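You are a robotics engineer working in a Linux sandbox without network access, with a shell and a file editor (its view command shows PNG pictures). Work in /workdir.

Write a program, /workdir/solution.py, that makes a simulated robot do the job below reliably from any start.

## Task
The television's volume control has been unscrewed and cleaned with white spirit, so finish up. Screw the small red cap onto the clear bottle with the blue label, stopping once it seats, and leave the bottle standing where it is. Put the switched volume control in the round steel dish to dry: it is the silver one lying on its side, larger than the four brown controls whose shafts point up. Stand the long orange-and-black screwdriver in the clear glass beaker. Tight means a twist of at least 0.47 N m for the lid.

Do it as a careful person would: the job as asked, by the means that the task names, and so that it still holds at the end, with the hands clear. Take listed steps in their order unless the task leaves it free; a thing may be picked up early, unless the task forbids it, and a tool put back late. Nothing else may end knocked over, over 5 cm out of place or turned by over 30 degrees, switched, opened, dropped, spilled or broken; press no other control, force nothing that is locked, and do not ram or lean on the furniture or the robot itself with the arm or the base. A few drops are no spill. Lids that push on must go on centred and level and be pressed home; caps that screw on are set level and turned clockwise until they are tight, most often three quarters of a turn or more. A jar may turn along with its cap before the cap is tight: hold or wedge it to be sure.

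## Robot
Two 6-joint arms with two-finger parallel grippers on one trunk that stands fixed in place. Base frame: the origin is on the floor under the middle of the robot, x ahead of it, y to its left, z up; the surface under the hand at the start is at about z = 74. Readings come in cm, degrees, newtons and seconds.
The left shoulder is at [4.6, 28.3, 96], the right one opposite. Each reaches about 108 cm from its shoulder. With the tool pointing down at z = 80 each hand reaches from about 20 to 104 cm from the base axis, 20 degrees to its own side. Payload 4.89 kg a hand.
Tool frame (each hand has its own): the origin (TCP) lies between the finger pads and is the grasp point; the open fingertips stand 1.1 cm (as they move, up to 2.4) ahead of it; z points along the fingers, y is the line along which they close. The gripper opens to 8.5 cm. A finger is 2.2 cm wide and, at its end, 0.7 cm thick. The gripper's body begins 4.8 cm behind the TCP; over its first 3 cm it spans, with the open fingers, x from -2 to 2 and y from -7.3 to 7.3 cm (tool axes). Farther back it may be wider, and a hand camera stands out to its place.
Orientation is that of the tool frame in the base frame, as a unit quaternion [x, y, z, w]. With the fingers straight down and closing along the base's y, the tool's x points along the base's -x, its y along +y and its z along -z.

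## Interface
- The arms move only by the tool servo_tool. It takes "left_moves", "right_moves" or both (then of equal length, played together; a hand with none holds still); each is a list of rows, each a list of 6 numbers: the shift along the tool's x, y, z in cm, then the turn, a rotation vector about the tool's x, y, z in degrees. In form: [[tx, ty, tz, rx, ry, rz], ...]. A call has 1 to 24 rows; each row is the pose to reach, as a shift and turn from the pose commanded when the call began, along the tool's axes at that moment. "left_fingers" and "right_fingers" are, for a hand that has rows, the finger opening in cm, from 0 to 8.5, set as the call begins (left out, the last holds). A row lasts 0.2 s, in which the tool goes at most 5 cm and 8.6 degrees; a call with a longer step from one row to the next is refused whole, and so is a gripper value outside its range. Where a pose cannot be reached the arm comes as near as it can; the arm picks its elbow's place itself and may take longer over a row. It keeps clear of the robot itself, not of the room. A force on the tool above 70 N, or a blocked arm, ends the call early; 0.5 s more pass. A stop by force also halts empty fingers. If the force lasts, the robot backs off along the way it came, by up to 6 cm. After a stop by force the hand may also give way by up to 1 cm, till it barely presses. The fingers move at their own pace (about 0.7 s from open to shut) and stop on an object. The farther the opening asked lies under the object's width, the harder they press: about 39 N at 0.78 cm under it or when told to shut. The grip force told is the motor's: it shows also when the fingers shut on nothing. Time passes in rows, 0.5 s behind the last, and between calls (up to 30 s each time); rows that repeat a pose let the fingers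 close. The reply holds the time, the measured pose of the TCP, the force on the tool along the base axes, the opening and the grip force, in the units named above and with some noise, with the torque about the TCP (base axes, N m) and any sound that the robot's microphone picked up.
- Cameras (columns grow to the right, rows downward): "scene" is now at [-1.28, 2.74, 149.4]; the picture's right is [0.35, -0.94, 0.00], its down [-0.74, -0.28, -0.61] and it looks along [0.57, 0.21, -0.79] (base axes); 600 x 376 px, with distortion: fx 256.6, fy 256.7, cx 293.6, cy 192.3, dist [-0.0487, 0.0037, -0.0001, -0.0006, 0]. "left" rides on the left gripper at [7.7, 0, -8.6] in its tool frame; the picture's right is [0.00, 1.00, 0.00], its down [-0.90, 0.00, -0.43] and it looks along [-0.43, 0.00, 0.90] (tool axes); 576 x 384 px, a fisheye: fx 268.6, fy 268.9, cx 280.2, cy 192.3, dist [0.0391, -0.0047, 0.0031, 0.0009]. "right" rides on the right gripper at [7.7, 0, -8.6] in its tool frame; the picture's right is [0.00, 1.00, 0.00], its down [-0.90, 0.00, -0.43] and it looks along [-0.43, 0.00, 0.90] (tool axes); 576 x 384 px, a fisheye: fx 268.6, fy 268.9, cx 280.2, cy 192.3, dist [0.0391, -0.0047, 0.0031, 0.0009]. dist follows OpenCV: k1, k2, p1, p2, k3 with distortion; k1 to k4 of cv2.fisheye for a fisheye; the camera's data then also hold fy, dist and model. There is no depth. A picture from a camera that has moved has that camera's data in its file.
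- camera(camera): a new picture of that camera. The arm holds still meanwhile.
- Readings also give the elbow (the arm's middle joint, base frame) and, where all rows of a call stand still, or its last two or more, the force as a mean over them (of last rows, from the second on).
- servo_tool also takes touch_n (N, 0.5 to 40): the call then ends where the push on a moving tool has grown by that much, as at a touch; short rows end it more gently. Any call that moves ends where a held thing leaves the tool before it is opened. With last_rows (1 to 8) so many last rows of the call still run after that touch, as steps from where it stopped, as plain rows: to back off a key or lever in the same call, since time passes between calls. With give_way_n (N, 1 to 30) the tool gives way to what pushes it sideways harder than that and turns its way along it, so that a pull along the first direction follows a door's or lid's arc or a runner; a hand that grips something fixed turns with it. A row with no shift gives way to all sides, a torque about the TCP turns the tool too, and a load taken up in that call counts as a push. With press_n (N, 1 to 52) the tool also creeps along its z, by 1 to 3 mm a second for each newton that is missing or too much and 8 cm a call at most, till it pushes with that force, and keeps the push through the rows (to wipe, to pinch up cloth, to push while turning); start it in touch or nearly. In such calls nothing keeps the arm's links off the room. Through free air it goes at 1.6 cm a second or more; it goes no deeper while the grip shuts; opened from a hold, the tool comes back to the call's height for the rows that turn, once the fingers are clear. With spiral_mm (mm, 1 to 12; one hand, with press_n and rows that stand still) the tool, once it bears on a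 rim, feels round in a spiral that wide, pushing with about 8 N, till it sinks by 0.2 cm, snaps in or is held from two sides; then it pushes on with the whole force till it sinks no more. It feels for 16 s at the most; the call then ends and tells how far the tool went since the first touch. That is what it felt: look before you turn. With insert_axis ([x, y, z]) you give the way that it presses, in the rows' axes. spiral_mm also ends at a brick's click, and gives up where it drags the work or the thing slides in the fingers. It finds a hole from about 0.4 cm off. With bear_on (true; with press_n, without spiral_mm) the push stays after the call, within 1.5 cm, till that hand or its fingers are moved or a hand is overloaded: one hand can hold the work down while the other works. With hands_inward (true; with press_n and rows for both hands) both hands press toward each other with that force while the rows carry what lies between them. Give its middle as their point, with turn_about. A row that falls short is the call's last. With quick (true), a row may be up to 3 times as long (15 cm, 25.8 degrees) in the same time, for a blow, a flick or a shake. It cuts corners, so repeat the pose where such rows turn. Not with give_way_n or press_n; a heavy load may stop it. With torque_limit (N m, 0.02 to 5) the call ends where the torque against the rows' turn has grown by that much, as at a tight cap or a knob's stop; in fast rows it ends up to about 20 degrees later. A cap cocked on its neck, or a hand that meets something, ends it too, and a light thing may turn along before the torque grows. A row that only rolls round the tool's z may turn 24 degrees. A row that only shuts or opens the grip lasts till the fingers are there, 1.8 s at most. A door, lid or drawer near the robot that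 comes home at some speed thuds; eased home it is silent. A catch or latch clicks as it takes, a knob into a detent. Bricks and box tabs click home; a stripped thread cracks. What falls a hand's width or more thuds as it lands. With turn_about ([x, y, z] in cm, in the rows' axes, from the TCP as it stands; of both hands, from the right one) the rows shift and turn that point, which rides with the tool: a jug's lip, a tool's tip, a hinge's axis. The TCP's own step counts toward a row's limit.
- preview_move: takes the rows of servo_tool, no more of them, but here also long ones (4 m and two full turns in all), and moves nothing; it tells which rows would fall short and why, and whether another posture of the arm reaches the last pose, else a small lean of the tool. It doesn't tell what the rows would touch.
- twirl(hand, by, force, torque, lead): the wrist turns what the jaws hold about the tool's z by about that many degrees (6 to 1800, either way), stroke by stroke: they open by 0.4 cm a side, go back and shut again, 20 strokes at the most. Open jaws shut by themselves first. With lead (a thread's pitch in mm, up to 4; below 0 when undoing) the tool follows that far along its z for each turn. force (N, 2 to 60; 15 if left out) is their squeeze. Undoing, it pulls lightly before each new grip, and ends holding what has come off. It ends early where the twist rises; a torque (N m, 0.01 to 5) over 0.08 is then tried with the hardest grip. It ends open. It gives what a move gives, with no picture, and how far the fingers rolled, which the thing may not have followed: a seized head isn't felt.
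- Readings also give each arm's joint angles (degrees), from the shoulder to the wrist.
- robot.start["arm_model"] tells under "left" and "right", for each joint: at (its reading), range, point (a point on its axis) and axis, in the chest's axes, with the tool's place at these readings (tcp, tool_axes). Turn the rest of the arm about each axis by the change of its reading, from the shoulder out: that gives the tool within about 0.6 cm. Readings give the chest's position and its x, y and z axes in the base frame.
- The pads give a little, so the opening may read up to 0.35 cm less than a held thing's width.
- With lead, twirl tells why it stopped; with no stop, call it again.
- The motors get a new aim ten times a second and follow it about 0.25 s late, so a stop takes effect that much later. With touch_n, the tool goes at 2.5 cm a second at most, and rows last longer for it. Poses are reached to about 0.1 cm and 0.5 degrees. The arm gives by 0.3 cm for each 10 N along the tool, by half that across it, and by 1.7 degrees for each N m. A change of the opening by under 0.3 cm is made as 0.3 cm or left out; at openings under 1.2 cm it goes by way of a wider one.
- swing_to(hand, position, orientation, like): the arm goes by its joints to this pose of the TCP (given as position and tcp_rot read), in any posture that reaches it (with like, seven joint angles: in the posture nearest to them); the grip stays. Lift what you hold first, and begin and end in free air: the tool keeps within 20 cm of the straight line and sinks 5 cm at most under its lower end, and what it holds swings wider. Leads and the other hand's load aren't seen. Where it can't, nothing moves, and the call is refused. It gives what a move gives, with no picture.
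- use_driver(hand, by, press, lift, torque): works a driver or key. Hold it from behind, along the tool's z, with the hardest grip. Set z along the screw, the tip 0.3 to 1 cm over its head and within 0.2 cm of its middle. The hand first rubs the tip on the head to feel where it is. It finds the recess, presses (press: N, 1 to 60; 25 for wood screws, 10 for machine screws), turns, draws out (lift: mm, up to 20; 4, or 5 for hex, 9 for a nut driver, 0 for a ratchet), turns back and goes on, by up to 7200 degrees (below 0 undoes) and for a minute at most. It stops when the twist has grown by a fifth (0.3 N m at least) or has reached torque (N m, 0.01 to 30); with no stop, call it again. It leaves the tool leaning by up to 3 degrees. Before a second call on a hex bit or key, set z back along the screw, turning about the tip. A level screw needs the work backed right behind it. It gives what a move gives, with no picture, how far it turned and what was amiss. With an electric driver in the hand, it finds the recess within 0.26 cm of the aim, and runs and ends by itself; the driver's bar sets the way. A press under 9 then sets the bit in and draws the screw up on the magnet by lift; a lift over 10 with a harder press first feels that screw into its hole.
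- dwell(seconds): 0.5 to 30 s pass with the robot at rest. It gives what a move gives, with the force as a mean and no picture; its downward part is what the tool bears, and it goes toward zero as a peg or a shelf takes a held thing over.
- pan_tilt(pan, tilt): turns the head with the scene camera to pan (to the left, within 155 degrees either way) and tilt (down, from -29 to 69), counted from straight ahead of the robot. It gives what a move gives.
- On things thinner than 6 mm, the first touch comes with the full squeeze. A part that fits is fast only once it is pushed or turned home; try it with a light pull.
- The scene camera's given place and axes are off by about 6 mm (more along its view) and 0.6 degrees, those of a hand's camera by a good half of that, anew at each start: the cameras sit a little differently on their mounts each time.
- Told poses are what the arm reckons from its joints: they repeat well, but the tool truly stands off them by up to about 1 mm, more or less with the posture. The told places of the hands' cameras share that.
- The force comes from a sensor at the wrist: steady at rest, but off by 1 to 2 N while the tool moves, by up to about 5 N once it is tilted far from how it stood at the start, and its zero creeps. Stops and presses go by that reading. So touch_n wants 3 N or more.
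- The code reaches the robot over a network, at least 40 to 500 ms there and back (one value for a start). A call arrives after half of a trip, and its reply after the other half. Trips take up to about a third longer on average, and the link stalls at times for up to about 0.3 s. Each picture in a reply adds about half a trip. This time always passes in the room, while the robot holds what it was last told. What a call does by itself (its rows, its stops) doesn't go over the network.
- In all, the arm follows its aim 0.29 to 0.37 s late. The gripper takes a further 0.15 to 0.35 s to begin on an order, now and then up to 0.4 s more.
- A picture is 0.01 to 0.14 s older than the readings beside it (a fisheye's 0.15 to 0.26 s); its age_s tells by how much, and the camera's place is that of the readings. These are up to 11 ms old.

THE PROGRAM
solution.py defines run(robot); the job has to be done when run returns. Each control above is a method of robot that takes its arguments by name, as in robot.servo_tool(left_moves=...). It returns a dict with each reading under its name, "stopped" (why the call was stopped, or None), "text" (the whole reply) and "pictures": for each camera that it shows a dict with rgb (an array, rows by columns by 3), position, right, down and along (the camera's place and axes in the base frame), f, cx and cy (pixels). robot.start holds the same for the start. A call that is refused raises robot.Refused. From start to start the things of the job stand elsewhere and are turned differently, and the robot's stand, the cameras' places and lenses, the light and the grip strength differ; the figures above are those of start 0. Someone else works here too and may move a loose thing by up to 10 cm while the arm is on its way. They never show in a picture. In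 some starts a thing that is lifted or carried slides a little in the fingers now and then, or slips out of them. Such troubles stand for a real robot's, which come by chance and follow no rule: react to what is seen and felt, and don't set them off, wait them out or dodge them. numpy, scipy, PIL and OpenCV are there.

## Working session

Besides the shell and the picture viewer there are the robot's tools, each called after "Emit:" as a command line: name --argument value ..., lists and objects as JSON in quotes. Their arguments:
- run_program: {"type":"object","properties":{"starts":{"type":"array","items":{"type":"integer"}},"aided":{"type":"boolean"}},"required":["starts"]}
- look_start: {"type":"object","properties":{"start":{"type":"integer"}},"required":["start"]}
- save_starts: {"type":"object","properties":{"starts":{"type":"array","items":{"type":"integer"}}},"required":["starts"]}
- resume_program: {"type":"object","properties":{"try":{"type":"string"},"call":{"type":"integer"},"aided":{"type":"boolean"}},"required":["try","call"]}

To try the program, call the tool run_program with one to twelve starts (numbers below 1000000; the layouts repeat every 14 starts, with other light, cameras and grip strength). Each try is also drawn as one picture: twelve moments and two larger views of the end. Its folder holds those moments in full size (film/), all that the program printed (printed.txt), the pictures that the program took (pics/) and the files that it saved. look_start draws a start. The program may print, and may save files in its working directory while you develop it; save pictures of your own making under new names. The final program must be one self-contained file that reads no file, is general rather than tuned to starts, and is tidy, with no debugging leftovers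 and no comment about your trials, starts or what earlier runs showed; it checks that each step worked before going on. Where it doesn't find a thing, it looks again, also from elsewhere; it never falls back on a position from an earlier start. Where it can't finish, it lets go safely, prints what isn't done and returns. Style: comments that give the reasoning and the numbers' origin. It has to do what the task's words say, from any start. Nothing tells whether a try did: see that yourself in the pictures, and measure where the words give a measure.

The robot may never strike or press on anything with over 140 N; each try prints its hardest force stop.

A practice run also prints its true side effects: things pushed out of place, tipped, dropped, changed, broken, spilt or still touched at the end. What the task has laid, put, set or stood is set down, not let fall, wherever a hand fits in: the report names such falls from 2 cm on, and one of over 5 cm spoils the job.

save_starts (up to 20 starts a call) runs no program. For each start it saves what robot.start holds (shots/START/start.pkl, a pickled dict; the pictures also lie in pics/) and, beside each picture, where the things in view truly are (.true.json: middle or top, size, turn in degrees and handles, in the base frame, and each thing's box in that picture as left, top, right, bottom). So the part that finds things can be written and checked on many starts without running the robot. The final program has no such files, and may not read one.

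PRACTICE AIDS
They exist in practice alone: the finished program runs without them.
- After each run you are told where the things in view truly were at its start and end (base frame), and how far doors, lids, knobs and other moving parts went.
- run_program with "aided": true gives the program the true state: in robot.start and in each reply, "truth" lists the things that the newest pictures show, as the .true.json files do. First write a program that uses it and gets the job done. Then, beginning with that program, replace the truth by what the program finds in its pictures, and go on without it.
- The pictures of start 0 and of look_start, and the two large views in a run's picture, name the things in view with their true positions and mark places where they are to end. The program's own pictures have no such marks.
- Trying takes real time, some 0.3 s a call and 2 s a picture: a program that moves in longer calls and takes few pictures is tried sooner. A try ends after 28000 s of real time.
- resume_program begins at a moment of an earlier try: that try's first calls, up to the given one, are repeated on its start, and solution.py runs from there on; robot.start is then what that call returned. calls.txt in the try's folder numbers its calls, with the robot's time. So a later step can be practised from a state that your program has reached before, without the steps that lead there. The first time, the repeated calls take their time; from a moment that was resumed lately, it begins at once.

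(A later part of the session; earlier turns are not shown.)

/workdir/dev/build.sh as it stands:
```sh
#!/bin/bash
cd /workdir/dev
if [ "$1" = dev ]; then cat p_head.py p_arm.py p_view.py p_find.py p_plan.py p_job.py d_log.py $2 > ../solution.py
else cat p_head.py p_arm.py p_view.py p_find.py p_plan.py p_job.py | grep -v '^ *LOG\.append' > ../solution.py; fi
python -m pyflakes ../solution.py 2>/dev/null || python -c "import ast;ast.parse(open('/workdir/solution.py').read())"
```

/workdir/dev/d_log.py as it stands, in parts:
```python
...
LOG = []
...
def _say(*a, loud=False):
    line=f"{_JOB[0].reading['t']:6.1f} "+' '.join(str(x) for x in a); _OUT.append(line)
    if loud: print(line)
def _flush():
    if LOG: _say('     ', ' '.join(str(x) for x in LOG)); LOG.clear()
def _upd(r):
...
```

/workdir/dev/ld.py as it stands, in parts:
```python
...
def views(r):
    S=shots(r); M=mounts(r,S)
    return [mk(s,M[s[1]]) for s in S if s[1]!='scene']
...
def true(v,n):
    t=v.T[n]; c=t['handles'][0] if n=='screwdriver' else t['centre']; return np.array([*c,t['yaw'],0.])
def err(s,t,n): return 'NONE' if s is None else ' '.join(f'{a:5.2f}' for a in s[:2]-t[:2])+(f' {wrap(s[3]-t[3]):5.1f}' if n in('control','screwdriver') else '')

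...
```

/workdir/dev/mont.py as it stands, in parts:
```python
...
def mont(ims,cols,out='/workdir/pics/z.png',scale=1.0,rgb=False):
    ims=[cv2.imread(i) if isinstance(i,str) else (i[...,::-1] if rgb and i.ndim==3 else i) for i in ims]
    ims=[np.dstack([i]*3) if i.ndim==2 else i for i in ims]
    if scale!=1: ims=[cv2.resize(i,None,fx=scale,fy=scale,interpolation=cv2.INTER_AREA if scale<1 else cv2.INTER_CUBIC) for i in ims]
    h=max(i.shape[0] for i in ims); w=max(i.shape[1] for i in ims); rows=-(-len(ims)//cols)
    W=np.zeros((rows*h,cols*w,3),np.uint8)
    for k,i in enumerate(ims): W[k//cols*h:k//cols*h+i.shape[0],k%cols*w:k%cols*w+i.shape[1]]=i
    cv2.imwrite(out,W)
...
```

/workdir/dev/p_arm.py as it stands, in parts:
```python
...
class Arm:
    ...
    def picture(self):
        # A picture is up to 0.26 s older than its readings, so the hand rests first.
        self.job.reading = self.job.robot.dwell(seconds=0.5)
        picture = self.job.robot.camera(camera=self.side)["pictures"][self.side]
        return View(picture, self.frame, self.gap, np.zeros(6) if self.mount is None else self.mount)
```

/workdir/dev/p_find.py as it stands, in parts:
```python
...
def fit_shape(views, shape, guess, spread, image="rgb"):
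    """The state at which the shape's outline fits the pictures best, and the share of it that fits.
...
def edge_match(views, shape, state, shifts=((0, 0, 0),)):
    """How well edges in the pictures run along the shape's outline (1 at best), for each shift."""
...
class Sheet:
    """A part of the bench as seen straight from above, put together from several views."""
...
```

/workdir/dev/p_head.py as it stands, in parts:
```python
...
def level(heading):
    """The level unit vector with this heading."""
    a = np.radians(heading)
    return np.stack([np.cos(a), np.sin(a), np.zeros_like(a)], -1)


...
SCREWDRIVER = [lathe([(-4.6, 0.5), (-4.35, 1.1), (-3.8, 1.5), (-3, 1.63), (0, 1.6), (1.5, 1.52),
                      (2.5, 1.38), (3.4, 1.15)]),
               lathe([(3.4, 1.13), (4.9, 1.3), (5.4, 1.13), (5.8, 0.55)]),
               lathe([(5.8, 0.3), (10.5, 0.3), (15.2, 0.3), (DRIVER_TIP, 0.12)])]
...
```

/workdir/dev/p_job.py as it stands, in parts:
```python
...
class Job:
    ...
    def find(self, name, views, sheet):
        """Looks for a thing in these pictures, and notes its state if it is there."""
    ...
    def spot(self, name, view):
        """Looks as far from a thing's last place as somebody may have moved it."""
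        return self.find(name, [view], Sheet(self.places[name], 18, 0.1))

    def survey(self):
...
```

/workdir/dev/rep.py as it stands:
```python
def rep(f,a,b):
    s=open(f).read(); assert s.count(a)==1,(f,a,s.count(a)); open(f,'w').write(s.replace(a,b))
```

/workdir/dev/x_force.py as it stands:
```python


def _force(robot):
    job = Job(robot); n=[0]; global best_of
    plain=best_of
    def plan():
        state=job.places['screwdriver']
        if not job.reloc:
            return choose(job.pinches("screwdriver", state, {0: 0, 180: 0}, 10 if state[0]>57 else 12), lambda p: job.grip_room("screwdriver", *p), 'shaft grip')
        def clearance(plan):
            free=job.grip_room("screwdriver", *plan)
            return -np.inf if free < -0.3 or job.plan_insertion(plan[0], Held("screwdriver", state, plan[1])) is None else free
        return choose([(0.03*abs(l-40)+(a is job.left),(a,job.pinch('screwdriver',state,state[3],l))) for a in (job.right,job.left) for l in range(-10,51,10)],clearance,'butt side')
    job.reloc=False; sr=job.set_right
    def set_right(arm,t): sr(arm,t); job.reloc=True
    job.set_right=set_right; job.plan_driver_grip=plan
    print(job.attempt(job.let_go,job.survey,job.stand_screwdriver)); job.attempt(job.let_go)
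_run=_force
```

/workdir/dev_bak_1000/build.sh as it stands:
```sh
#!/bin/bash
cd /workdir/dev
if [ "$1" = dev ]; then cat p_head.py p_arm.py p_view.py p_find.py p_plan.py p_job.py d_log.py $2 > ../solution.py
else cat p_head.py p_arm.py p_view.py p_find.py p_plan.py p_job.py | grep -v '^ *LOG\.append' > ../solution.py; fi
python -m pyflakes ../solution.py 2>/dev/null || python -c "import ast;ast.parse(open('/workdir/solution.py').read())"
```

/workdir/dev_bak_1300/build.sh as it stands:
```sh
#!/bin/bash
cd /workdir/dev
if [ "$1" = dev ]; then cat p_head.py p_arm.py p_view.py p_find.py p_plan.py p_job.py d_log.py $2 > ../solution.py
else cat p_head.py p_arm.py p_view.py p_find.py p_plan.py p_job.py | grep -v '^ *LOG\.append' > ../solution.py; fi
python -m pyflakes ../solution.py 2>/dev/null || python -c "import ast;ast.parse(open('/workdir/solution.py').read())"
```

```bash
cd /workdir; for d in runs/030_*; do echo == $d; sed -n '/stand_screwdriver/,$p' $d/log.txt | sed "s/('best', [-0-9.inf]*) *//g" | grep -v "^ *[0-9.]* *$" | cut -c1-150 | head -48; done
```

```text
== runs/030_start63
  60.4 > stand_screwdriver
  60.4 > pick_up screwdriver
  65.1   pic9 right [ 56.7 -28.6  87.2 -71.4  -0.3]
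  65.1   find beaker [ 69.6 -11.9  83.3   0.   90. ] err [-0.2 -0.1  4.6]
  65.1       ('shaft grip', 2.36) [0.62, 0.0]
  65.1   find screwdriver NONE
  65.1       0.0
  65.1 > locate screwdriver
  71.1   pic10 right [ 55.2 -16.8  96.4  12.7   0.1]
  71.1   find screwdriver [ 52.8 -17.4  75.5 289.   -4.3] err [ 0.02 -0.06  0.  ] -0 truepitch 0.0
  71.1       [0.46, 0.0, 0.75, 0.42]
  77.9   pic11 right [ 56.8 -28.6  87.1 -70.7   0. ]
  77.9   find beaker [ 69.6 -11.8  83.3   0.   90. ] err [-0.2  0.   4.6]
  77.9       ('shaft grip', 2.36) [0.6, 0.0]
  77.9   find screwdriver NONE
  77.9       0.0
  77.9 > locate screwdriver
  84.0   pic12 right [ 55.2 -16.8  96.5  12.9   0.4]
  84.0   find screwdriver [ 52.8 -17.3  75.5 289.   -4.3] err [ 0.02 -0.04  0.  ] 0 truepitch 0.0
  84.0       [0.47, 0.0, 0.74, 0.42]
  89.8   pic13 right [ 56.8 -28.7  87.2 -70.8   0.2]
  89.8   find beaker [ 69.6 -11.9  83.3   0.   90. ] err [-0.2 -0.1  4.6]
  89.8       ('shaft grip', 2.36) [0.58, 0.0]
  89.8   find screwdriver NONE
  89.8       0.0
  89.8 > locate screwdriver
  95.8   pic14 right [ 55.2 -16.8  96.4  13.1   0. ]
  95.8   find screwdriver [ 52.8 -17.4  75.5 289.1  -4.3] err [ 0.01 -0.07  0.  ] 0 truepitch 0.0
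  95.8       [0.47, 0.0, 0.74, 0.42]
 101.5   pic15 right [ 56.8 -28.7  87.2 -70.9   0.5]
 101.5   find beaker [ 69.6 -11.9  83.3   0.   90. ] err [-0.2 -0.1  4.6]
 101.5       ('shaft grip', 2.36) [0.58, 0.0]
 101.5   find screwdriver NONE
 101.5       0.0
 101.5 > locate screwdriver
 107.7   pic16 right [ 55.2 -16.8  96.5  13.    0.5]
 107.7   find screwdriver [ 52.8 -17.4  75.5 289.   -4.3] err [ 0.02 -0.05  0.  ] 0 truepitch 0.0
 107.7       [0.47, 0.0, 0.74, 0.41]
 113.4   pic17 right [ 56.7 -28.6  87.2 -70.6  -0.4]
 113.4   find beaker [ 69.5 -11.9  83.3   0.   90. ] err [-0.3 -0.1  4.6]
 113.4       ('shaft grip', 2.36) [0.62, 0.0]
 113.4   find screwdriver NONE
 113.4       0.0
 113.4 > locate screwdriver
 119.6   pic18 right [ 55.3 -16.8  96.4  12.7  -0. ]
 119.6   find screwdriver [ 52.8 -17.4  75.5 289.1  -4.3] err [ 0.02 -0.05  0.  ] 0 truepitch 0.0
 119.6       [0.48, 0.0, 0.73, 0.41]
 119.6 TROUBLE the screwdriver could not be gripped
== runs/030_start68
  63.9 > stand_screwdriver
  63.9 > pick_up screwdriver
  69.1   pic9 right [77.2 -3.4 87.2 -0.  -0.1]
  69.1   find screwdriver NONE
  69.1       ('shaft grip', 2.5) 0.0
  69.1 > locate screwdriver
  73.2   pic10 right [69.5 -2.5 96.5 21.6 -0. ]
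  73.2   find screwdriver [ 67.2  -3.4  75.5 359.9  -4.3] err [0.15 0.09 0.  ] -0 truepitch 0.0
  73.2       [0.51, 0.0, 0.31, 0.91]
  77.5   pic11 right [77.2 -3.5 87.2 -0.2  0.2]
  77.5   find screwdriver NONE
  77.5       ('shaft grip', 2.5) 0.0
  77.5 > locate screwdriver
  81.5   pic12 right [69.6 -2.5 96.4 21.6 -0.1]
  81.5   find screwdriver [ 67.3  -3.4  75.5 359.9  -4.3] err [0.16 0.09 0.  ] -0 truepitch 0.0
  81.5       [0.5, 0.0, 0.32, 0.91]
  85.7   pic13 right [77.2 -3.5 87.2  0.2 -0. ]
  85.7   find screwdriver NONE
  85.7       ('shaft grip', 2.5) 0.0
  85.7 > locate screwdriver
  89.7   pic14 right [69.6 -2.4 96.5 21.4 -0.1]
  89.7   find screwdriver [ 67.2  -3.4  75.5 359.9  -4.3] err [0.14 0.09 0.  ] -0 truepitch 0.0
  89.7       [0.48, 0.0, 0.32, 0.91]
  94.0   pic15 right [77.2 -3.5 87.2 -0.2  0.3]
  94.0   find screwdriver NONE
  94.0       ('shaft grip', 2.5) 0.0
  94.0 > locate screwdriver
  98.1   pic16 right [69.6 -2.5 96.4 21.6 -0.1]
  98.1   find screwdriver [ 67.2  -3.4  75.5 359.9  -4.3] err [0.13 0.08 0.  ] -0 truepitch 0.0
  98.1       [0.49, 0.0, 0.31, 0.91]
 102.4   pic17 right [77.2 -3.5 87.1 -0.1  0.1]
 102.4   find screwdriver NONE
 102.4       ('shaft grip', 2.5) 0.0
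 102.4 > locate screwdriver
 106.4   pic18 right [69.6 -2.5 96.5 21.7 -0.4]
 106.4   find screwdriver [67.2 -3.4 75.5 -0.1 -4.3] err [0.14 0.08 0.  ] -0 truepitch 0.0
 106.4       [0.45, 0.0, 0.91, 0.32]
 106.4 TROUBLE the screwdriver could not be gripped
 106.4 > let_go
 110.8 > survey
 114.5   pic19 right [ 51.1 -34.1 104.  -20.3 -21.9]
 118.8   pic20 right [ 65.  -50.  107.9 -20.2  -0.4]
 123.8   pic21 right [ 65.  -18.  108.  -19.8   0.1]
 128.2   pic22 right [ 86.9 -28.  108.  -15.4  10. ]
 136.2   pic23 left [ 53.   10.  104.  -19.9 -22. ]
 140.2   pic24 left [ 60.   23.  108.1 -20.   -0.1]
 145.1   pic25 left [ 77.   -2.  108.  -30.   -0.1]
 149.3   pic26 left [ 91.  14. 106. -30.  15.]
== runs/030_start69
  66.2 > stand_screwdriver
  66.2 > pick_up screwdriver
  70.8   pic9 right [65.4 -8.5 87.1 37.4  0. ]
  70.8   find beaker [76.2 -4.1 83.3  0.  90. ] err [ 0.2 -0.1  4.6]
  70.8       ('shaft grip', 2.23) [0.59, 0.0]
  70.8   find screwdriver NONE
  70.8       0.0
  70.8 > locate screwdriver
  76.0   pic10 right [ 58.4 -15.1  96.4  14.4  -0.1]
  76.0   find screwdriver [ 55.9 -15.7  75.5 397.4  -4.3] err [0.02 0.01 0.  ] -1 truepitch 0.0
  76.0       [0.48, 0.0, 0.3, 0.89]
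  81.3   pic11 right [65.3 -8.6 87.4 37.2  9.9]
  81.3   find beaker [76.3 -4.  83.3  0.  90. ] err [0.3 0.  4.6]
  81.3       ('shaft grip', 2.23) [0.6, 0.0]
  81.3   find screwdriver NONE
  81.3       0.0
  81.3 > locate screwdriver
  86.2   pic12 right [ 58.3 -15.1  96.4  14.3   0.1]
  86.2   find screwdriver [ 55.9 -15.7  75.5 397.4  -4.3] err [0.01 0.01 0.  ] -1 truepitch 0.0
  86.2       [0.46, 0.0, 0.3, 0.89]
  91.5   pic13 right [65.2 -8.6 87.3 37.1 10.1]
  91.5   find beaker [76.4 -3.9 83.3  0.  90. ] err [0.4 0.1 4.6]
  91.5       ('shaft grip', 2.23) [0.6, 0.0]
  91.5   find screwdriver NONE
  91.5       0.0
  91.5 > locate screwdriver
  96.5   pic14 right [ 58.4 -15.   96.5  14.   -0.2]
  96.5   find screwdriver [ 55.9 -15.7  75.5 397.4  -4.3] err [0.01 0.01 0.  ] -1 truepitch 0.0
  96.5       [0.48, 0.0, 0.3, 0.9]
 101.1   pic15 right [65.4 -8.4 87.2 37.4  0.1]
 101.1   find beaker [76.3 -4.  83.3  0.  90. ] err [0.3 0.  4.6]
 101.1       ('shaft grip', 2.23) [0.61, 0.0]
 101.1   find screwdriver NONE
 101.1       0.0
 101.1 > locate screwdriver
 106.1   pic16 right [ 58.4 -15.1  96.4  14.1   0. ]
 106.1   find screwdriver [ 55.9 -15.7  75.5 397.4  -4.3] err [ 0.02 -0.02  0.  ] -1 truepitch 0.0
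 106.1       [0.44, 0.0, 0.31, 0.89]
 110.8   pic17 right [65.3 -8.6 87.3 37.3  9.9]
 110.8   find beaker [76.4 -3.9 83.3  0.  90. ] err [0.4 0.1 4.6]
 110.8       ('shaft grip', 2.23) [0.58, 0.0]
 110.8   find screwdriver NONE
 110.8       0.0
 110.8 > locate screwdriver
 115.8   pic18 right [ 58.3 -15.1  96.4  14.3  -0.1]
 115.8   find screwdriver [ 55.9 -15.7  75.5 397.4  -4.3] err [-0.    0.02  0.  ] -1 truepitch 0.0
 115.8       [0.46, 0.0, 0.3, 0.9]
 115.8 TROUBLE the screwdriver could not be gripped
```

```bash
cd /workdir/dev; cat > t59.py <<'E'
from ld import *
ims=[]
for r in ('030_start63','030_start68','030_start69'):
    V=views(r)
    for i in (9,11):
        v=V[i]; s=v.places['screwdriver']; out=[]
        for d in ((0,0),(0.3,2),(3,0),(-5,0),(0,15)):
            g=s+np.array([*(d[0]*level(s[3]+90)),d[1],0])
            f,sh=fit_shape([v],SCREWDRIVER,g,(0.5,0.5,0,3,0)); out.append(f"{edge_match([v],SCREWDRIVER,f)[0]:.2f} ({err(f,true(v,'screwdriver'),'screwdriver')})")
        print(r,i,out[:2],[o[:5] for o in out[2:]])
    ims.append(v.picture['rgb'][::2,::2])
mont(ims,3,rgb=True)
E
python t59.py
```

```text
030_start63 9 ['0.82 (-0.01  0.10  -0.1)', '0.82 ( 0.00  0.11  -0.0)'] ['0.23 ', '0.15 ', '0.18 ']
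030_start63 11 ['0.78 (-0.01  0.14  -0.3)', '0.78 (-0.01  0.14  -0.3)'] ['0.24 ', '0.16 ', '0.16 ']
030_start68 9 ['0.87 ( 0.08  0.12  -0.1)', '0.87 ( 0.08  0.12  -0.1)'] ['0.23 ', '0.00 ', '0.14 ']
030_start68 11 ['0.88 ( 0.10  0.11  -0.1)', '0.88 ( 0.10  0.11  -0.1)'] ['0.22 ', '-0.00', '0.15 ']
030_start69 9 ['0.86 (-0.03  0.03  -0.8)', '0.66 (-0.01 -0.08   2.1)'] ['0.09 ', '0.00 ', '0.15 ']
030_start69 11 ['0.84 (-0.01  0.05  -0.8)', '0.66 ( 0.08 -0.10   2.3)'] ['0.07 ', '0.00 ', '0.12 ']
```

View /workdir/pics/z.png

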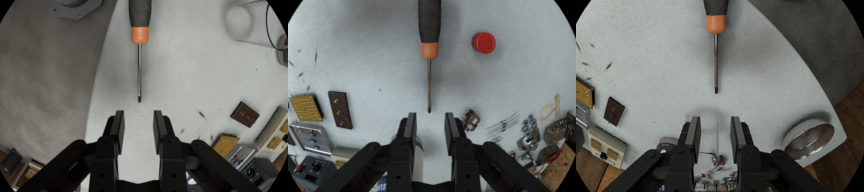

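```bash
cd /workdir/dev; python - <<'E'
from rep import rep
rep('p_job.py','''        return self.find(name, [view], Sheet(self.places[name], 18, 0.1))
''','''        state = self.find(name, [view], Sheet(self.places[name], 18, 0.1))
        if state is None and name == "screwdriver":
            # Its butt may be out of the picture. The rest of its outline matches
            # by 0.65 or more where it lies, and by 0.25 at most where it doesn't.
            fit, _ = fit_shape([view], SCREWDRIVER, self.places[name], (0.5, 0.5, 0, 3, 0))
            if edge_match([view], SCREWDRIVER, fit)[0] > 0.5:
                state = self.places[name] = fit
        return state
''')
rep('d_log.py','''    if LOG: _say('     ', ' '.join(str(x) for x in LOG)); LOG.clear()''','''    L=[x for x in LOG if not(isinstance(x,tuple) and x[0]=='best')]; LOG.clear()
    if L: _say('     ', ' '.join(str(x) for x in L))''')
E
./build.sh dev x_force.py
```

```text
(no output)
```

Emit:
run_program --starts '[68,69]' --aided true

```text
start 68: the program ran to its end; ended at 161 s after 71 calls; force stops 0; side effects: none; picture: runs/031_start68/film.png
truly, at the start (base frame, cm): white spirit bottle middle [91.4, -8.4, 86.1], turned -58.0 degrees; switched volume control middle [84.7, 4.5, 75.2], turned -27.0 degrees; steel parts dish middle [59.1, 37.2, 76.1], turned -90.0 degrees; cross screwdriver middle [72.8, -3.4, 75.5], turned 0.0 degrees; lab beaker middle [56.9, -20.0, 78.7], turned -141.0 degrees
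truly, at the end (base frame, cm): white spirit bottle middle [91.4, -8.4, 86.1], turned -58.0 degrees; switched volume control middle [84.7, 4.5, 75.2], turned -27.0 degrees; steel parts dish middle [59.1, 37.2, 76.1], turned -90.0 degrees; cross screwdriver middle [55.3, -20.4, 83.7], turned 10.0 degrees; lab beaker middle [57.0, -20.0, 78.7], turned -141.0 degrees
truly, parts that move: volume shaft turns from 0 (shut) to 300 (open) degrees: 0 at the start, 0 to 0 on the way, 0 at the end; meter range dial turns from 0 (shut) to 180 (open) degrees: 0 at the start, 0 to 0 on the way, 0 at the end; temperature dial turns from 0 (shut) to 270 (open) degrees: 0 at the start, 0 to 0 on the way, 0 at the end; soldering station switch turns from 0 (shut) to 24 (open) degrees: -0 at the start, -0 to -0 on the way, -0 at the end; black tuning shaft turns from 0 (shut) to 270 (open) degrees: -0 at the start, -0 to -0 on the way, -0 at the end; nylon tuning sleeve turns from 0 (shut) to 300 (open) degrees: -0 at the start, -0 to -0 on the way, -0 at the end; 1M control shaft turns from 0 (shut) to 280 (open) degrees: 0 at the start, 0 to 0 on the way, 0 at the end; 50K control shaft turns from 0 (shut) to 280 (open) degrees: 0 at the start, 0 to 0 on the way, 0 at the end
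None
 160.6 end cpu 22 pics 15

start 69: the program ran to its end; ended at 174 s after 74 calls; force stops 0; side effects: none; picture: runs/031_start69/film.png
truly, at the start (base frame, cm): white spirit bottle middle [88.5, -5.3, 86.1], turned -49.0 degrees; switched volume control middle [85.6, 8.1, 75.2], turned -126.0 degrees; steel parts dish middle [64.5, 20.4, 76.1], turned -31.0 degrees; cross screwdriver middle [60.4, -12.2, 75.5], turned 38.0 degrees; lab beaker middle [76.0, -4.0, 78.7], turned -8.0 degrees
truly, at the end (base frame, cm): white spirit bottle middle [88.5, -5.3, 86.1], turned -49.0 degrees; switched volume control middle [85.6, 8.1, 75.2], turned -126.0 degrees; steel parts dish middle [64.5, 20.4, 76.1], turned -31.0 degrees; cross screwdriver middle [76.4, -2.5, 83.7], turned -101.0 degrees; lab beaker middle [76.0, -4.0, 78.7], turned -8.0 degrees
truly, parts that move: meter range dial turns from 0 (shut) to 180 (open) degrees: 0 at the start, 0 to 0 on the way, 0 at the end; temperature dial turns from 0 (shut) to 270 (open) degrees: 0 at the start, 0 to 0 on the way, 0 at the end; soldering station switch turns from 0 (shut) to 24 (open) degrees: -0 at the start, -0 to -0 on the way, -0 at the end; volume shaft turns from 0 (shut) to 300 (open) degrees: 0 at the start, 0 to 0 on the way, 0 at the end; black tuning shaft turns from 0 (shut) to 270 (open) degrees: -0 at the start, -0 to -0 on the way, -0 at the end; nylon tuning sleeve turns from 0 (shut) to 300 (open) degrees: -0 at the start, -0 to -0 on the way, -0 at the end; 1M control shaft turns from 0 (shut) to 280 (open) degrees: 0 at the start, 0 to 0 on the way, 0 at the end; 50K control shaft turns from 0 (shut) to 280 (open) degrees: 0 at the start, 0 to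 0 on the way, 0 at the end
None
 174.2 end cpu 22 pics 15
```

```bash
cd /workdir; for d in runs/031_*; do echo == $d; sed -n '/stand_screwdriver/,$p' $d/log.txt | grep -v "pic[0-9]" | cut -c1-130 | head -36; done
```

```text
== runs/031_start68
  66.8 > stand_screwdriver
  66.8 > pick_up screwdriver
  71.9   find screwdriver NONE
  71.9       ('shaft grip', 2.5) 0.0
  81.3    right [77.15 -3.48 76.64  0.11  0.34] F [ 0.5  0.2 -0.1] gap 0.6 39.4  []
  83.8 > set_right
  94.7    right [75.88 -2.67 76.65 19.81  0.32] F [ 0.4 -0.4 -0.6] gap 0.6 38.9 stopped in row 8 (right hand): the force on the to
  96.8    right [75.88 -2.67 76.67 19.81  0.32] F [ 0.1 -0.3  0.3] gap 2.27 0.1  []
  99.2       ('set the screwdriver down', 1.76)
  99.2 > pick_up screwdriver
 103.1 TRUTH moved screwdriver [72.8, -3.4, 75.5] [71.8, -4.0, 75.5]
 103.1   find beaker NONE
 103.1       ('butt side', 2.5) [0.18, 0.0]
 103.1   find screwdriver [66.3 -5.9 75.5 18.9 -4.3] err [-0.07 -0.02  0.  ] -0 truepitch 0.0
 103.1       [0.62, 0.0, 0.85, 0.35]
 113.3    right [65.48 -6.22 76.52 18.42 40.3 ] F [-0.2 -0.4 -0.5] gap 3.33 41.2  []
 125.1       ('reach over the beaker', 2.5)
 125.1 > watch
 130.7   find beaker [ 56.9 -20.2  83.3   0.   90. ] err [ 0.  -0.2  4.6]
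 130.7       [0.7, 0.0]
 133.2   refit [ 54.1 -20.9 101.3   9.7 -77.1] err [-0.02 -0.01 -0.02] -2 truepitch -73.2
 133.2       ('refit', [0.81, 0.51, 0.81, 0.81, 0.58, 0.78, 0.81, 0.5, 0.81])
 133.2 > insert
 142.8    right [ 56.3  -20.34  91.19   8.74 -33.92] F [0.4 0.8 0.9] gap 3.33 40.4 stopped in row 7 (right hand): the force on the
 144.2   find beaker [ 57.  -20.   83.3   0.   90. ] err [0.1 0.  4.6]
 144.2       [0.62, 0.0]
 150.1    right [ 52.84 -20.88  90.31   9.18 -22.42] F [0.5 0.4 0. ] gap 5.0 0.1  []
 152.0       ('floor', 0.07)
 153.4 TRUTH moved screwdriver [57.2, -20.1, 84.5] [55.3, -20.4, 83.7]
 153.4       ('stands', 0.84)
 153.4 > let_go
 160.6 end cpu 22 pics 15
== runs/031_start69
  68.9 > stand_screwdriver
  68.9 > pick_up screwdriver
  73.7   find beaker [76.2 -4.  83.3  0.  90. ] err [0.2 0.  4.6]
  73.7       ('shaft grip', 2.25) [0.61, 0.0]
  73.7   find screwdriver NONE
  73.7       0.0
  84.0    right [65.45 -8.45 76.67 37.09  0.47] F [ 1.2 -0.4  0.2] gap 0.59 37.3  []
  92.9 > set_right
 104.0    right [ 82.89 -16.08  76.65   8.95   0.23] F [ 0.6 -1.  -0.3] gap 0.59 37.9 stopped in row 8 (right hand): the force on 
 106.2    right [ 82.9  -16.08  76.68   8.95   0.23] F [ 0.5 -0.5  0.1] gap 2.27 0.1  []
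 108.6       ('set the screwdriver down', 1.52)
 108.6 > pick_up screwdriver
 113.2 TRUTH moved screwdriver [60.4, -12.2, 75.5] [76.6, -16.9, 75.5]
 113.2   find beaker [76.8 -3.5 83.3  0.  90. ] err [0.8 0.5 4.6]
 113.2       ('butt side', 2.5) [0.61, 0.0]
 113.2   find screwdriver [ 70.8 -17.7  75.5   8.   -4.3] err [-0.17  0.01  0.  ] -0 truepitch 0.0
 113.2       [0.56, 0.0, 0.84, 0.34]
 123.2    right [ 70.03 -17.83  76.55   7.72  40.3 ] F [ 2.4 -0.7  0.6] gap 3.33 39.0  []
 138.3       ('reach over the beaker', 1.81)
 138.3 > watch
 142.9   find beaker [76.1 -3.8 83.3  0.  90. ] err [0.1 0.2 4.6]
 142.9       [0.67, 0.0]
 145.5   refit [  77.3   -0.4  101.3 -100.8  -78.1] err [ 0.02 -0.01  0.15] 0 truepitch -74.2
 145.5       ('refit', [0.59, 0.36, 0.32, 0.58, 0.3, 0.34, 0.6, 0.43, 0.35])
 145.5 > insert
 155.3    right [  76.23   -3.2    91.16 -101.04  -33.25] F [-0.9 -0.4  0.2] gap 3.18 33.7 stopped in row 7 (right hand): the forc
 156.7   find beaker [76.1 -3.8 83.3  0.  90. ] err [0.1 0.2 4.6]
 156.7       [0.6, 0.0]
 162.6    right [  76.82    0.22   90.22 -100.95  -21.01] F [-0.2 -0.5 -0.5] gap 4.93 0.0  []
 164.6       ('floor', 0.2)
 165.9 TRUTH moved screwdriver [76.1, -4.1, 84.5] [76.4, -2.5, 83.7]
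 165.9       ('stands', 0.63)
 165.9 > let_go
 174.2 end cpu 22 pics 15
```

```bash
cd /workdir/dev
./build.sh dev
```

```text
(no output)
```

Emit:
run_program --starts '[56,59,70,71,72,73,74,75,76,77,78,79]' --aided true

```text
start 56: the program ran to its end; ended at 329 s after 177 calls; force stops 0; side effects: none; picture: runs/032_start56/film.png
truly, at the start (base frame, cm): white spirit bottle middle [87.2, -12.2, 86.1], turned 24.0 degrees; switched volume control middle [79.4, 8.9, 75.2], turned -129.0 degrees; steel parts dish middle [62.7, 25.1, 76.1], turned -175.0 degrees; cross screwdriver middle [57.9, -10.6, 75.5], turned 96.0 degrees; lab beaker middle [73.8, -13.6, 78.7], turned 88.0 degrees
truly, at the end (base frame, cm): white spirit bottle middle [87.2, -12.3, 86.1], turned 24.0 degrees; switched volume control middle [62.8, 25.0, 76.6], turned -131.0 degrees; steel parts dish middle [62.7, 25.1, 76.1], turned -175.0 degrees; cross screwdriver middle [75.3, -13.3, 83.7], turned -167.0 degrees; lab beaker middle [73.8, -13.6, 78.7], turned 88.0 degrees
truly, parts that move: soldering station switch turns from 0 (shut) to 24 (open) degrees: -0 at the start, -0 to -0 on the way, -0 at the end; volume shaft turns from 0 (shut) to 300 (open) degrees: 0 at the start, 0 to 0 on the way, 0 at the end; meter range dial turns from 0 (shut) to 180 (open) degrees: 0 at the start, 0 to 0 on the way, 0 at the end; temperature dial turns from 0 (shut) to 270 (open) degrees: 0 at the start, 0 to 0 on the way, 0 at the end; black tuning shaft turns from 0 (shut) to 270 (open) degrees: -0 at the start, -0 to -0 on the way, -0 at the end; nylon tuning sleeve turns from 0 (shut) to 300 (open) degrees: -0 at the start, -0 to -0 on the way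, -0 at the end; 1M control shaft turns from 0 (shut) to 280 (open) degrees: 0 at the start, 0 to 0 on the way, 0 at the end; 50K control shaft turns from 0 (shut) to 280 (open) degrees: 0 at the start, 0 to 0 on the way, 0 at the end
 328.8 end cpu 26 pics 22

start 59: the program ran to its end; ended at 425 s after 183 calls; force stops 0; side effects: none; picture: runs/032_start59/film.png
truly, at the start (base frame, cm): white spirit bottle middle [80.7, -6.5, 86.1], turned 136.0 degrees; switched volume control middle [95.4, -5.0, 75.2], turned 0.0 degrees; steel parts dish middle [59.5, 16.6, 76.1], turned -127.0 degrees; cross screwdriver middle [53.9, -15.7, 75.5], turned 42.0 degrees; lab beaker middle [66.2, -38.8, 78.7], turned 158.0 degrees
truly, at the end (base frame, cm): white spirit bottle middle [80.7, -6.5, 86.1], turned 136.0 degrees; switched volume control middle [60.5, 16.6, 76.6], turned 3.0 degrees; steel parts dish middle [59.5, 16.6, 76.1], turned -127.0 degrees; cross screwdriver middle [67.6, -39.3, 83.6], turned 172.0 degrees; lab beaker middle [66.2, -38.8, 78.7], turned 158.0 degrees
truly, parts that move: soldering station switch turns from 0 (shut) to 24 (open) degrees: -0 at the start, -0 to -0 on the way, -0 at the end; temperature dial turns from 0 (shut) to 270 (open) degrees: 0 at the start, 0 to 0 on the way, 0 at the end; meter range dial turns from 0 (shut) to 180 (open) degrees: 0 at the start, 0 to 0 on the way, 0 at the end; nylon tuning sleeve turns from 0 (shut) to 300 (open) degrees: -0 at the start, -0 to -0 on the way, -0 at the end; black tuning shaft turns from 0 (shut) to 270 (open) degrees: -0 at the start, -0 to -0 on the way, -0 at the end; 1M control shaft turns from 0 (shut) to 280 (open) degrees: 0 at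 the start, 0 to 0 on the way, 0 at the end; 50K control shaft turns from 0 (shut) to 280 (open) degrees: 0 at the start, 0 to 0 on the way, 0 at the end; 500R control shaft turns from 0 (shut) to 280 (open) degrees: 0 at the start, 0 to 0 on the way, 0 at the end
 424.6 end cpu 27 pics 22

start 70: the program ran to its end; ended at 356 s after 180 calls; force stops 0; side effects: none; picture: runs/032_start70/film.png
truly, at the start (base frame, cm): white spirit bottle middle [87.2, -12.2, 86.1], turned 24.0 degrees; switched volume control middle [79.4, 8.9, 75.2], turned -129.0 degrees; steel parts dish middle [62.7, 25.1, 76.1], turned -175.0 degrees; cross screwdriver middle [57.9, -10.6, 75.5], turned 96.0 degrees; lab beaker middle [73.8, -13.6, 78.7], turned 88.0 degrees; lid middle [70.0, 5.0, 75.1], turned -90.0 degrees
truly, at the end (base frame, cm): white spirit bottle middle [87.2, -12.2, 86.1], turned 25.0 degrees; switched volume control middle [62.7, 25.1, 76.6], turned -130.0 degrees; steel parts dish middle [62.7, 25.1, 76.1], turned -175.0 degrees; cross screwdriver middle [74.4, -13.5, 83.7], turned -166.0 degrees; lab beaker middle [72.9, -13.9, 78.7], turned 83.0 degrees
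truly, parts that move: volume shaft turns from 0 (shut) to 300 (open) degrees: 0 at the start, 0 to 0 on the way, 0 at the end; meter range dial turns from 0 (shut) to 180 (open) degrees: 0 at the start, 0 to 0 on the way, 0 at the end; temperature dial turns from 0 (shut) to 270 (open) degrees: 0 at the start, 0 to 0 on the way, 0 at the end; soldering station switch turns from 0 (shut) to 24 (open) degrees: -0 at the start, -0 to -0 on the way, -0 at the end; black tuning shaft turns from 0 (shut) to 270 (open) degrees: -0 at the start, -0 to -0 on the way, -0 at the end; nylon tuning sleeve turns from 0 (shut) to 300 (open) degrees: -0 at the start, -0 to -0 on the way, -0 at the end; 1M control shaft turns from 0 (shut) to 280 (open) degrees: 0 at the start, 0 to 0 on the way, 0 at the end; 50K control shaft turns from 0 (shut) to 280 (open) degrees: 0 at the start, 0 to 0 on the way, 0 at the end
 355.9 end cpu 27 pics 22

start 71: the program ran to its end; ended at 365 s after 194 calls; force stops 0; side effects: none; picture: runs/032_start71/film.png
truly, at the start (base frame, cm): white spirit bottle middle [87.5, -5.9, 86.1], turned -145.0 degrees; switched volume control middle [97.3, 4.5, 75.2], turned -58.0 degrees; steel parts dish middle [55.8, 28.7, 76.1], turned -167.0 degrees; cross screwdriver middle [62.4, -7.6, 75.5], turned -73.0 degrees; lab beaker middle [69.0, -36.8, 78.7], turned 94.0 degrees
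truly, at the end (base frame, cm): white spirit bottle middle [87.6, -6.0, 86.1], turned -146.0 degrees; switched volume control middle [55.9, 28.6, 76.6], turned -57.0 degrees; steel parts dish middle [55.8, 28.7, 76.1], turned -167.0 degrees; cross screwdriver middle [70.8, -37.5, 83.9], turned 174.0 degrees; lab beaker middle [69.0, -36.8, 78.7], turned 94.0 degrees; volume shaft middle [58.0, 26.4, 76.6], turned to 0.0 degrees (shut 0.0, open 300.0)
truly, parts that move: soldering station switch turns from 0 (shut) to 24 (open) degrees: -0 at the start, -0 to -0 on the way, -0 at the end; meter range dial turns from 0 (shut) to 180 (open) degrees: 0 at the start, 0 to 0 on the way, 0 at the end; temperature dial turns from 0 (shut) to 270 (open) degrees: 0 at the start, 0 to 0 on the way, 0 at the end; nylon tuning sleeve turns from 0 (shut) to 300 (open) degrees: -0 at the start, -0 to -0 on the way, -0 at the end; volume shaft turns from 0 (shut) to 300 (open) degrees: 0 at the start, 0 to 0 on the way, 0 at the end; 1M control shaft turns from 0 (shut) to 280 (open) degrees: 0 at the start, 0 to 0 on the way, 0 at the end; 50K control shaft turns from 0 (shut) to 280 (open) degrees: 0 at the start, 0 to 0 on the way, 0 at the end; 250K control shaft turns from 0 (shut) to 280 (open) degrees: 0 at the start, 0 to 0 on the way, 0 at the end
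 365.1 end cpu 25 pics 25

start 72: the program ran to its end; ended at 365 s after 183 calls; force stops 0; side effects: none; picture: runs/032_start72/film.png
truly, at the start (base frame, cm): white spirit bottle middle [88.9, -3.3, 86.1], turned -51.0 degrees; switched volume control middle [103.2, 8.8, 75.2], turned 82.0 degrees; steel parts dish middle [56.1, 38.5, 76.1], turned -86.0 degrees; cross screwdriver middle [57.0, 7.2, 75.5], turned 152.0 degrees; lab beaker middle [73.1, 1.6, 78.7], turned -163.0 degrees
truly, at the end (base frame, cm): white spirit bottle middle [88.9, -3.5, 86.1], turned -52.0 degrees; switched volume control middle [56.0, 39.8, 76.6], turned 78.0 degrees; steel parts dish middle [56.1, 38.5, 76.1], turned -86.0 degrees; cross screwdriver middle [74.4, 2.1, 83.6], turned -158.0 degrees; lab beaker middle [73.1, 1.6, 78.7], turned -163.0 degrees
truly, parts that move: soldering station switch turns from 0 (shut) to 24 (open) degrees: -0 at the start, -0 to -0 on the way, -0 at the end; meter range dial turns from 0 (shut) to 180 (open) degrees: 0 at the start, 0 to 0 on the way, 0 at the end; temperature dial turns from 0 (shut) to 270 (open) degrees: 0 at the start, 0 to 0 on the way, 0 at the end; nylon tuning sleeve turns from 0 (shut) to 300 (open) degrees: -0 at the start, -0 to -0 on the way, -0 at the end; channel shaft turns from 0 (shut) to 330 (open) degrees: 0 at the start, 0 to 0 on the way, 0 at the end; 500R control shaft turns from 0 (shut) to 280 (open) degrees: 0 at the start, 0 to 0 on the way, 0 at the end; 1M control shaft turns from 0 (shut) to 280 (open) degrees: 0 at the start, 0 to 0 on the way, 0 at the end; volume shaft turns from 0 (shut) to 300 (open) degrees: 0 at the start, 0 to 0 on the way,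 -0 at the end
 364.4 end cpu 27 pics 22

start 73: the program ran to its end; ended at 443 s after 227 calls; force stops 0; side effects: none; picture: runs/032_start73/film.png
truly, at the start (base frame, cm): white spirit bottle middle [80.7, -6.5, 86.1], turned 136.0 degrees; switched volume control middle [95.4, -5.0, 75.2], turned 0.0 degrees; steel parts dish middle [59.5, 16.6, 76.1], turned -127.0 degrees; cross screwdriver middle [53.9, -15.7, 75.5], turned 42.0 degrees; lab beaker middle [66.2, -38.8, 78.7], turned 158.0 degrees
truly, at the end (base frame, cm): white spirit bottle middle [80.7, -6.6, 86.1], turned 136.0 degrees; switched volume control middle [60.8, 17.3, 76.6], turned 2.0 degrees; steel parts dish middle [59.5, 16.6, 76.1], turned -127.0 degrees; cross screwdriver middle [67.5, -39.3, 83.6], turned 169.0 degrees; lab beaker middle [66.2, -38.8, 78.7], turned 158.0 degrees
truly, parts that move: soldering station switch turns from 0 (shut) to 24 (open) degrees: -0 at the start, -0 to -0 on the way, -0 at the end; meter range dial turns from 0 (shut) to 180 (open) degrees: 0 at the start, 0 to 0 on the way, 0 at the end; temperature dial turns from 0 (shut) to 270 (open) degrees: 0 at the start, 0 to 0 on the way, 0 at the end; nylon tuning sleeve turns from 0 (shut) to 300 (open) degrees: -0 at the start, -0 to -0 on the way, -0 at the end; black tuning shaft turns from 0 (shut) to 270 (open) degrees: -0 at the start, -0 to -0 on the way, -0 at the end; 1M control shaft turns from 0 (shut) to 280 (open) degrees: 0 at the start, 0 to 0 on the way, 0 at the end; 50K control shaft turns from 0 (shut) to 280 (open) degrees: 0 at the start, 0 to 0 on the way, 0 at the end; 500R control shaft turns from 0 (shut) to 280 (open) degrees: 0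 at the start, 0 to 0 on the way, 0 at the end
Trouble: the screwdriver slipped out of the fingers.
Trouble: the right arm stopped: stopped in row 3 (right hand): the held thing left the tool; the commanded pose is now the measured one.
 442.9 end cpu 34 pics 33

start 74: the program ran to its end; ended at 321 s after 179 calls; force stops 0; side effects: none; picture: runs/032_start74/film.png
truly, at the start (base frame, cm): white spirit bottle middle [88.5, -15.8, 86.1], turned 179.0 degrees; switched volume control middle [98.4, 0.5, 75.2], turned -108.0 degrees; steel parts dish middle [59.6, 27.1, 76.1], turned 91.0 degrees; cross screwdriver middle [68.3, -18.2, 75.5], turned 177.0 degrees; lab beaker middle [63.9, -32.1, 78.7], turned -127.0 degrees; lid middle [70.0, 0.0, 75.1], turned -90.0 degrees
truly, at the end (base frame, cm): white spirit bottle middle [88.5, -15.9, 86.1], turned 179.0 degrees; switched volume control middle [59.8, 26.9, 76.6], turned -107.0 degrees; steel parts dish middle [59.6, 27.1, 76.1], turned 91.0 degrees; cross screwdriver middle [65.8, -32.2, 83.9], turned 177.0 degrees; lab beaker middle [63.9, -32.1, 78.7], turned -127.0 degrees
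truly, parts that move: meter range dial turns from 0 (shut) to 180 (open) degrees: 0 at the start, 0 to 0 on the way, 0 at the end; temperature dial turns from 0 (shut) to 270 (open) degrees: 0 at the start, 0 to 0 on the way, 0 at the end; soldering station switch turns from 0 (shut) to 24 (open) degrees: -0 at the start, -0 to -0 on the way, -0 at the end; black tuning shaft turns from 0 (shut) to 270 (open) degrees: -0 at the start, -0 to -0 on the way, -0 at the end; nylon tuning sleeve turns from 0 (shut) to 300 (open) degrees: -0 at the start, -0 to -0 on the way, -0 at the end; 50K control shaft turns from 0 (shut) to 280 (open) degrees: 0 at the start, 0 to 0 on the way, 0 at the end; channel shaft turns from 0 (shut) to 330 (open) degrees: 0 at the start, 0 to 0 on the way, 0 at the end; 250K control shaft turns from 0 (shut) to 280 (open) degrees: 0 at the start, 0 to 0 on the way, 0 at the end
 321.1 end cpu 27 pics 23

start 75: the program ran to its end; ended at 400 s after 190 calls; force stops 0; side effects: none; picture: runs/032_start75/film.png
truly, at the start (base frame, cm): white spirit bottle middle [95.2, -1.9, 86.1], turned 151.0 degrees; switched volume control middle [84.8, -0.8, 75.2], turned 95.0 degrees; steel parts dish middle [58.6, 28.0, 76.1], turned -179.0 degrees; cross screwdriver middle [57.0, -14.8, 75.5], turned 47.0 degrees; lab beaker middle [72.0, -34.4, 78.7], turned 26.0 degrees
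truly, at the end (base frame, cm): white spirit bottle middle [95.1, -2.1, 86.1], turned 150.0 degrees; switched volume control middle [58.8, 28.0, 76.6], turned 96.0 degrees; steel parts dish middle [58.6, 28.0, 76.1], turned -179.0 degrees; cross screwdriver middle [73.7, -34.4, 83.7], turned 180.0 degrees; lab beaker middle [72.0, -34.4, 78.7], turned 26.0 degrees
truly, parts that move: soldering station switch turns from 0 (shut) to 24 (open) degrees: -0 at the start, -0 to -0 on the way, -0 at the end; meter range dial turns from 0 (shut) to 180 (open) degrees: 0 at the start, 0 to 0 on the way, 0 at the end; temperature dial turns from 0 (shut) to 270 (open) degrees: 0 at the start, 0 to 0 on the way, 0 at the end; volume shaft turns from 0 (shut) to 300 (open) degrees: 0 at the start, 0 to 0 on the way, 0 at the end; black tuning shaft turns from 0 (shut) to 270 (open) degrees: -0 at the start, -0 to -0 on the way, -0 at the end; nylon tuning sleeve turns from 0 (shut) to 300 (open) degrees: -0 at the start, -0 to -0 on the way, -0 at the end; 50K control shaft turns from 0 (shut) to 280 (open) degrees: 0 at the start, 0 to 0 on the way, 0 at the end; 250K control shaft turns from 0 (shut) to 280 (open) degrees: 0 at the start, 0 to 0 on the way, 0 at the end
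 399.6 end cpu 27 pics 25

start 76: the program ran to its end; ended at 348 s after 195 calls; force stops 0; side effects: none; picture: runs/032_start76/film.png
truly, at the start (base frame, cm): white spirit bottle middle [80.7, -7.1, 86.1], turned -72.0 degrees; switched volume control middle [92.2, 1.1, 75.2], turned 3.0 degrees; steel parts dish middle [57.4, 30.4, 76.1], turned 74.0 degrees; cross screwdriver middle [57.8, -29.4, 75.5], turned 120.0 degrees; lab beaker middle [53.6, -5.6, 78.7], turned 129.0 degrees
truly, at the end (base frame, cm): white spirit bottle middle [80.8, -7.2, 86.1], turned -71.0 degrees; switched volume control middle [57.5, 30.5, 76.6], turned 2.0 degrees; steel parts dish middle [57.4, 30.4, 76.1], turned 74.0 degrees; cross screwdriver middle [54.8, -4.9, 83.7], turned -155.0 degrees; lab beaker middle [53.6, -5.7, 78.7], turned 129.0 degrees; volume shaft middle [60.4, 31.2, 76.6], turned to -0.0 degrees (shut 0.0, open 300.0)
truly, parts that move: soldering station switch turns from 0 (shut) to 24 (open) degrees: -0 at the start, -0 to -0 on the way, -0 at the end; meter range dial turns from 0 (shut) to 180 (open) degrees: 0 at the start, 0 to 0 on the way, 0 at the end; temperature dial turns from 0 (shut) to 270 (open) degrees: 0 at the start, 0 to 0 on the way, 0 at the end; black tuning shaft turns from 0 (shut) to 270 (open) degrees: -0 at the start, -0 to -0 on the way, -0 at the end; nylon tuning sleeve turns from 0 (shut) to 300 (open) degrees: -0 at the start, -0 to -0 on the way, -0 at the end; volume shaft turns from 0 (shut) to 300 (open) degrees: 0 at the start, 0 to 0 on the way, -0 at the end; 1M control shaft turns from 0 (shut) to 280 (open) degrees: 0 at the start, 0 to 0 on the way, 0 at the end; 50K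 control shaft turns from 0 (shut) to 280 (open) degrees: 0 at the start, 0 to 0 on the way, 0 at the end
 348.2 end cpu 26 pics 22

start 77: the program ran to its end; ended at 424 s after 225 calls; force stops 0; side effects: none; picture: runs/032_start77/film.png
truly, at the start (base frame, cm): white spirit bottle middle [84.9, -9.0, 86.1], turned -12.0 degrees; switched volume control middle [79.8, 5.6, 75.2], turned 35.0 degrees; steel parts dish middle [67.4, 31.4, 76.1], turned 103.0 degrees; cross screwdriver middle [54.7, -22.6, 75.5], turned -71.0 degrees; lab beaker middle [69.8, -11.8, 78.7], turned -162.0 degrees
truly, at the end (base frame, cm): white spirit bottle middle [84.9, -9.2, 86.1], turned -12.0 degrees; switched volume control middle [67.7, 31.3, 76.6], turned -13.0 degrees; steel parts dish middle [67.4, 31.4, 76.1], turned 103.0 degrees; cross screwdriver middle [71.2, -11.4, 83.6], turned -167.0 degrees; lab beaker middle [69.8, -11.8, 78.7], turned -162.0 degrees
truly, parts that move: meter range dial turns from 0 (shut) to 180 (open) degrees: 0 at the start, 0 to 0 on the way, 0 at the end; temperature dial turns from 0 (shut) to 270 (open) degrees: 0 at the start, 0 to 0 on the way, 0 at the end; soldering station switch turns from 0 (shut) to 24 (open) degrees: -0 at the start, -0 to -0 on the way, -0 at the end; volume shaft turns from 0 (shut) to 300 (open) degrees: 0 at the start, 0 to 0 on the way, 0 at the end; black tuning shaft turns from 0 (shut) to 270 (open) degrees: -0 at the start, -0 to -0 on the way, -0 at the end; nylon tuning sleeve turns from 0 (shut) to 300 (open) degrees: -0 at the start, -0 to -0 on the way, -0 at the end; 1M control shaft turns from 0 (shut) to 280 (open) degrees: 0 at the start, 0 to 0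 on the way, 0 at the end; 50K control shaft turns from 0 (shut) to 280 (open) degrees: 0 at the start, 0 to 0 on the way, 0 at the end
Trouble: the screwdriver slipped out of the fingers.
 424.1 end cpu 41 pics 35

start 78: the program ran to its end; ended at 383 s after 190 calls; force stops 0; side effects: none; picture: runs/032_start78/film.png
truly, at the start (base frame, cm): white spirit bottle middle [81.2, -9.7, 86.1], turned -161.0 degrees; switched volume control middle [93.8, 3.0, 75.2], turned 155.0 degrees; steel parts dish middle [59.6, 23.6, 76.1], turned 107.0 degrees; cross screwdriver middle [63.5, -33.6, 75.5], turned 67.0 degrees; lab beaker middle [47.4, -32.9, 78.7], turned 19.0 degrees; lid middle [65.0, 5.0, 75.1], turned -90.0 degrees
truly, at the end (base frame, cm): white spirit bottle middle [81.2, -9.8, 86.1], turned -160.0 degrees; switched volume control middle [59.7, 23.6, 76.6], turned 155.0 degrees; steel parts dish middle [59.6, 23.6, 76.1], turned 107.0 degrees; cross screwdriver middle [49.6, -32.8, 83.9], turned 174.0 degrees; lab beaker middle [47.4, -32.9, 78.7], turned 19.0 degrees; volume shaft middle [56.8, 24.3, 76.6], turned to -0.0 degrees (shut 0.0, open 300.0); lid middle [81.2, -9.8, 97.6], turned 31.0 degrees
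truly, parts that move: soldering station switch turns from 0 (shut) to 24 (open) degrees: -0 at the start, -0 to -0 on the way, -0 at the end; meter range dial turns from 0 (shut) to 180 (open) degrees: 0 at the start, 0 to 0 on the way, 0 at the end; temperature dial turns from 0 (shut) to 270 (open) degrees: 0 at the start, 0 to 0 on the way, 0 at the end; nylon tuning sleeve turns from 0 (shut) to 300 (open) degrees: -0 at the start, -0 to -0 on the way, -0 at the end; black tuning shaft turns from 0 (shut) to 270 (open) degrees: -0 at the start, -0 to -0 on the way, -0 at the end; volume shaft turns from 0 (shut) to 300 (open) degrees: 0 at the start, 0 to 0 on the way, -0 at the end; 1M control shaft turns from 0 (shut) to 280 (open) degrees: 0 at the start, 0 to 0 on the way, 0 at the end; channel shaft turns from 0 (shut) to 330 (open) degrees: 0 at the start, 0 to 0 on the way, 0 at the end
 383.1 end cpu 25 pics 24

start 79: the program ran to its end; ended at 546 s after 267 calls; force stops 0; side effects: none; picture: runs/032_start79/film.png
truly, at the start (base frame, cm): white spirit bottle middle [91.9, -1.7, 86.1], turned 127.0 degrees; switched volume control middle [80.4, 18.0, 75.2], turned -2.0 degrees; steel parts dish middle [55.8, 27.5, 76.1], turned -4.0 degrees; cross screwdriver middle [53.8, -2.3, 75.5], turned 121.0 degrees; lab beaker middle [58.4, -21.8, 78.7], turned -127.0 degrees; taped neon lamp packet middle [84.5, 28.1, 74.3], turned -90.0 degrees
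truly, at the end (base frame, cm): white spirit bottle middle [91.9, -1.8, 86.1], turned 124.0 degrees; switched volume control middle [55.7, 27.5, 76.6], turned 160.0 degrees; steel parts dish middle [55.8, 27.5, 76.1], turned -4.0 degrees; cross screwdriver middle [60.2, -21.6, 83.9], turned -175.0 degrees; lab beaker middle [58.4, -21.8, 78.7], turned -127.0 degrees; volume shaft middle [52.8, 27.9, 76.6], turned to 0.0 degrees (shut 0.0, open 300.0)
truly, parts that move: meter range dial turns from 0 (shut) to 180 (open) degrees: 0 at the start, 0 to 0 on the way, 0 at the end; temperature dial turns from 0 (shut) to 270 (open) degrees: 0 at the start, 0 to 0 on the way, 0 at the end; soldering station switch turns from 0 (shut) to 24 (open) degrees: -0 at the start, -0 to -0 on the way, -0 at the end; volume shaft turns from 0 (shut) to 300 (open) degrees: 0 at the start, 0 to 0 on the way, 0 at the end; black tuning shaft turns from 0 (shut) to 270 (open) degrees: -0 at the start, -0 to -0 on the way, -0 at the end; nylon tuning sleeve turns from 0 (shut) to 300 (open) degrees: -0 at the start, -0 to -0 on the way, -0 at the end; 50K control shaft turns from 0 (shut) to 280 (open) degrees: 0 at the start, 0 to 0 on the way, 0 at the end; channel shaft turns from 0 (shut) to 330 (open) degrees: 0 at the start, 0 to 0 on the way, 0 at the end
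Trouble: the control slipped out of the fingers.
 546.0 end cpu 59 pics 38
```

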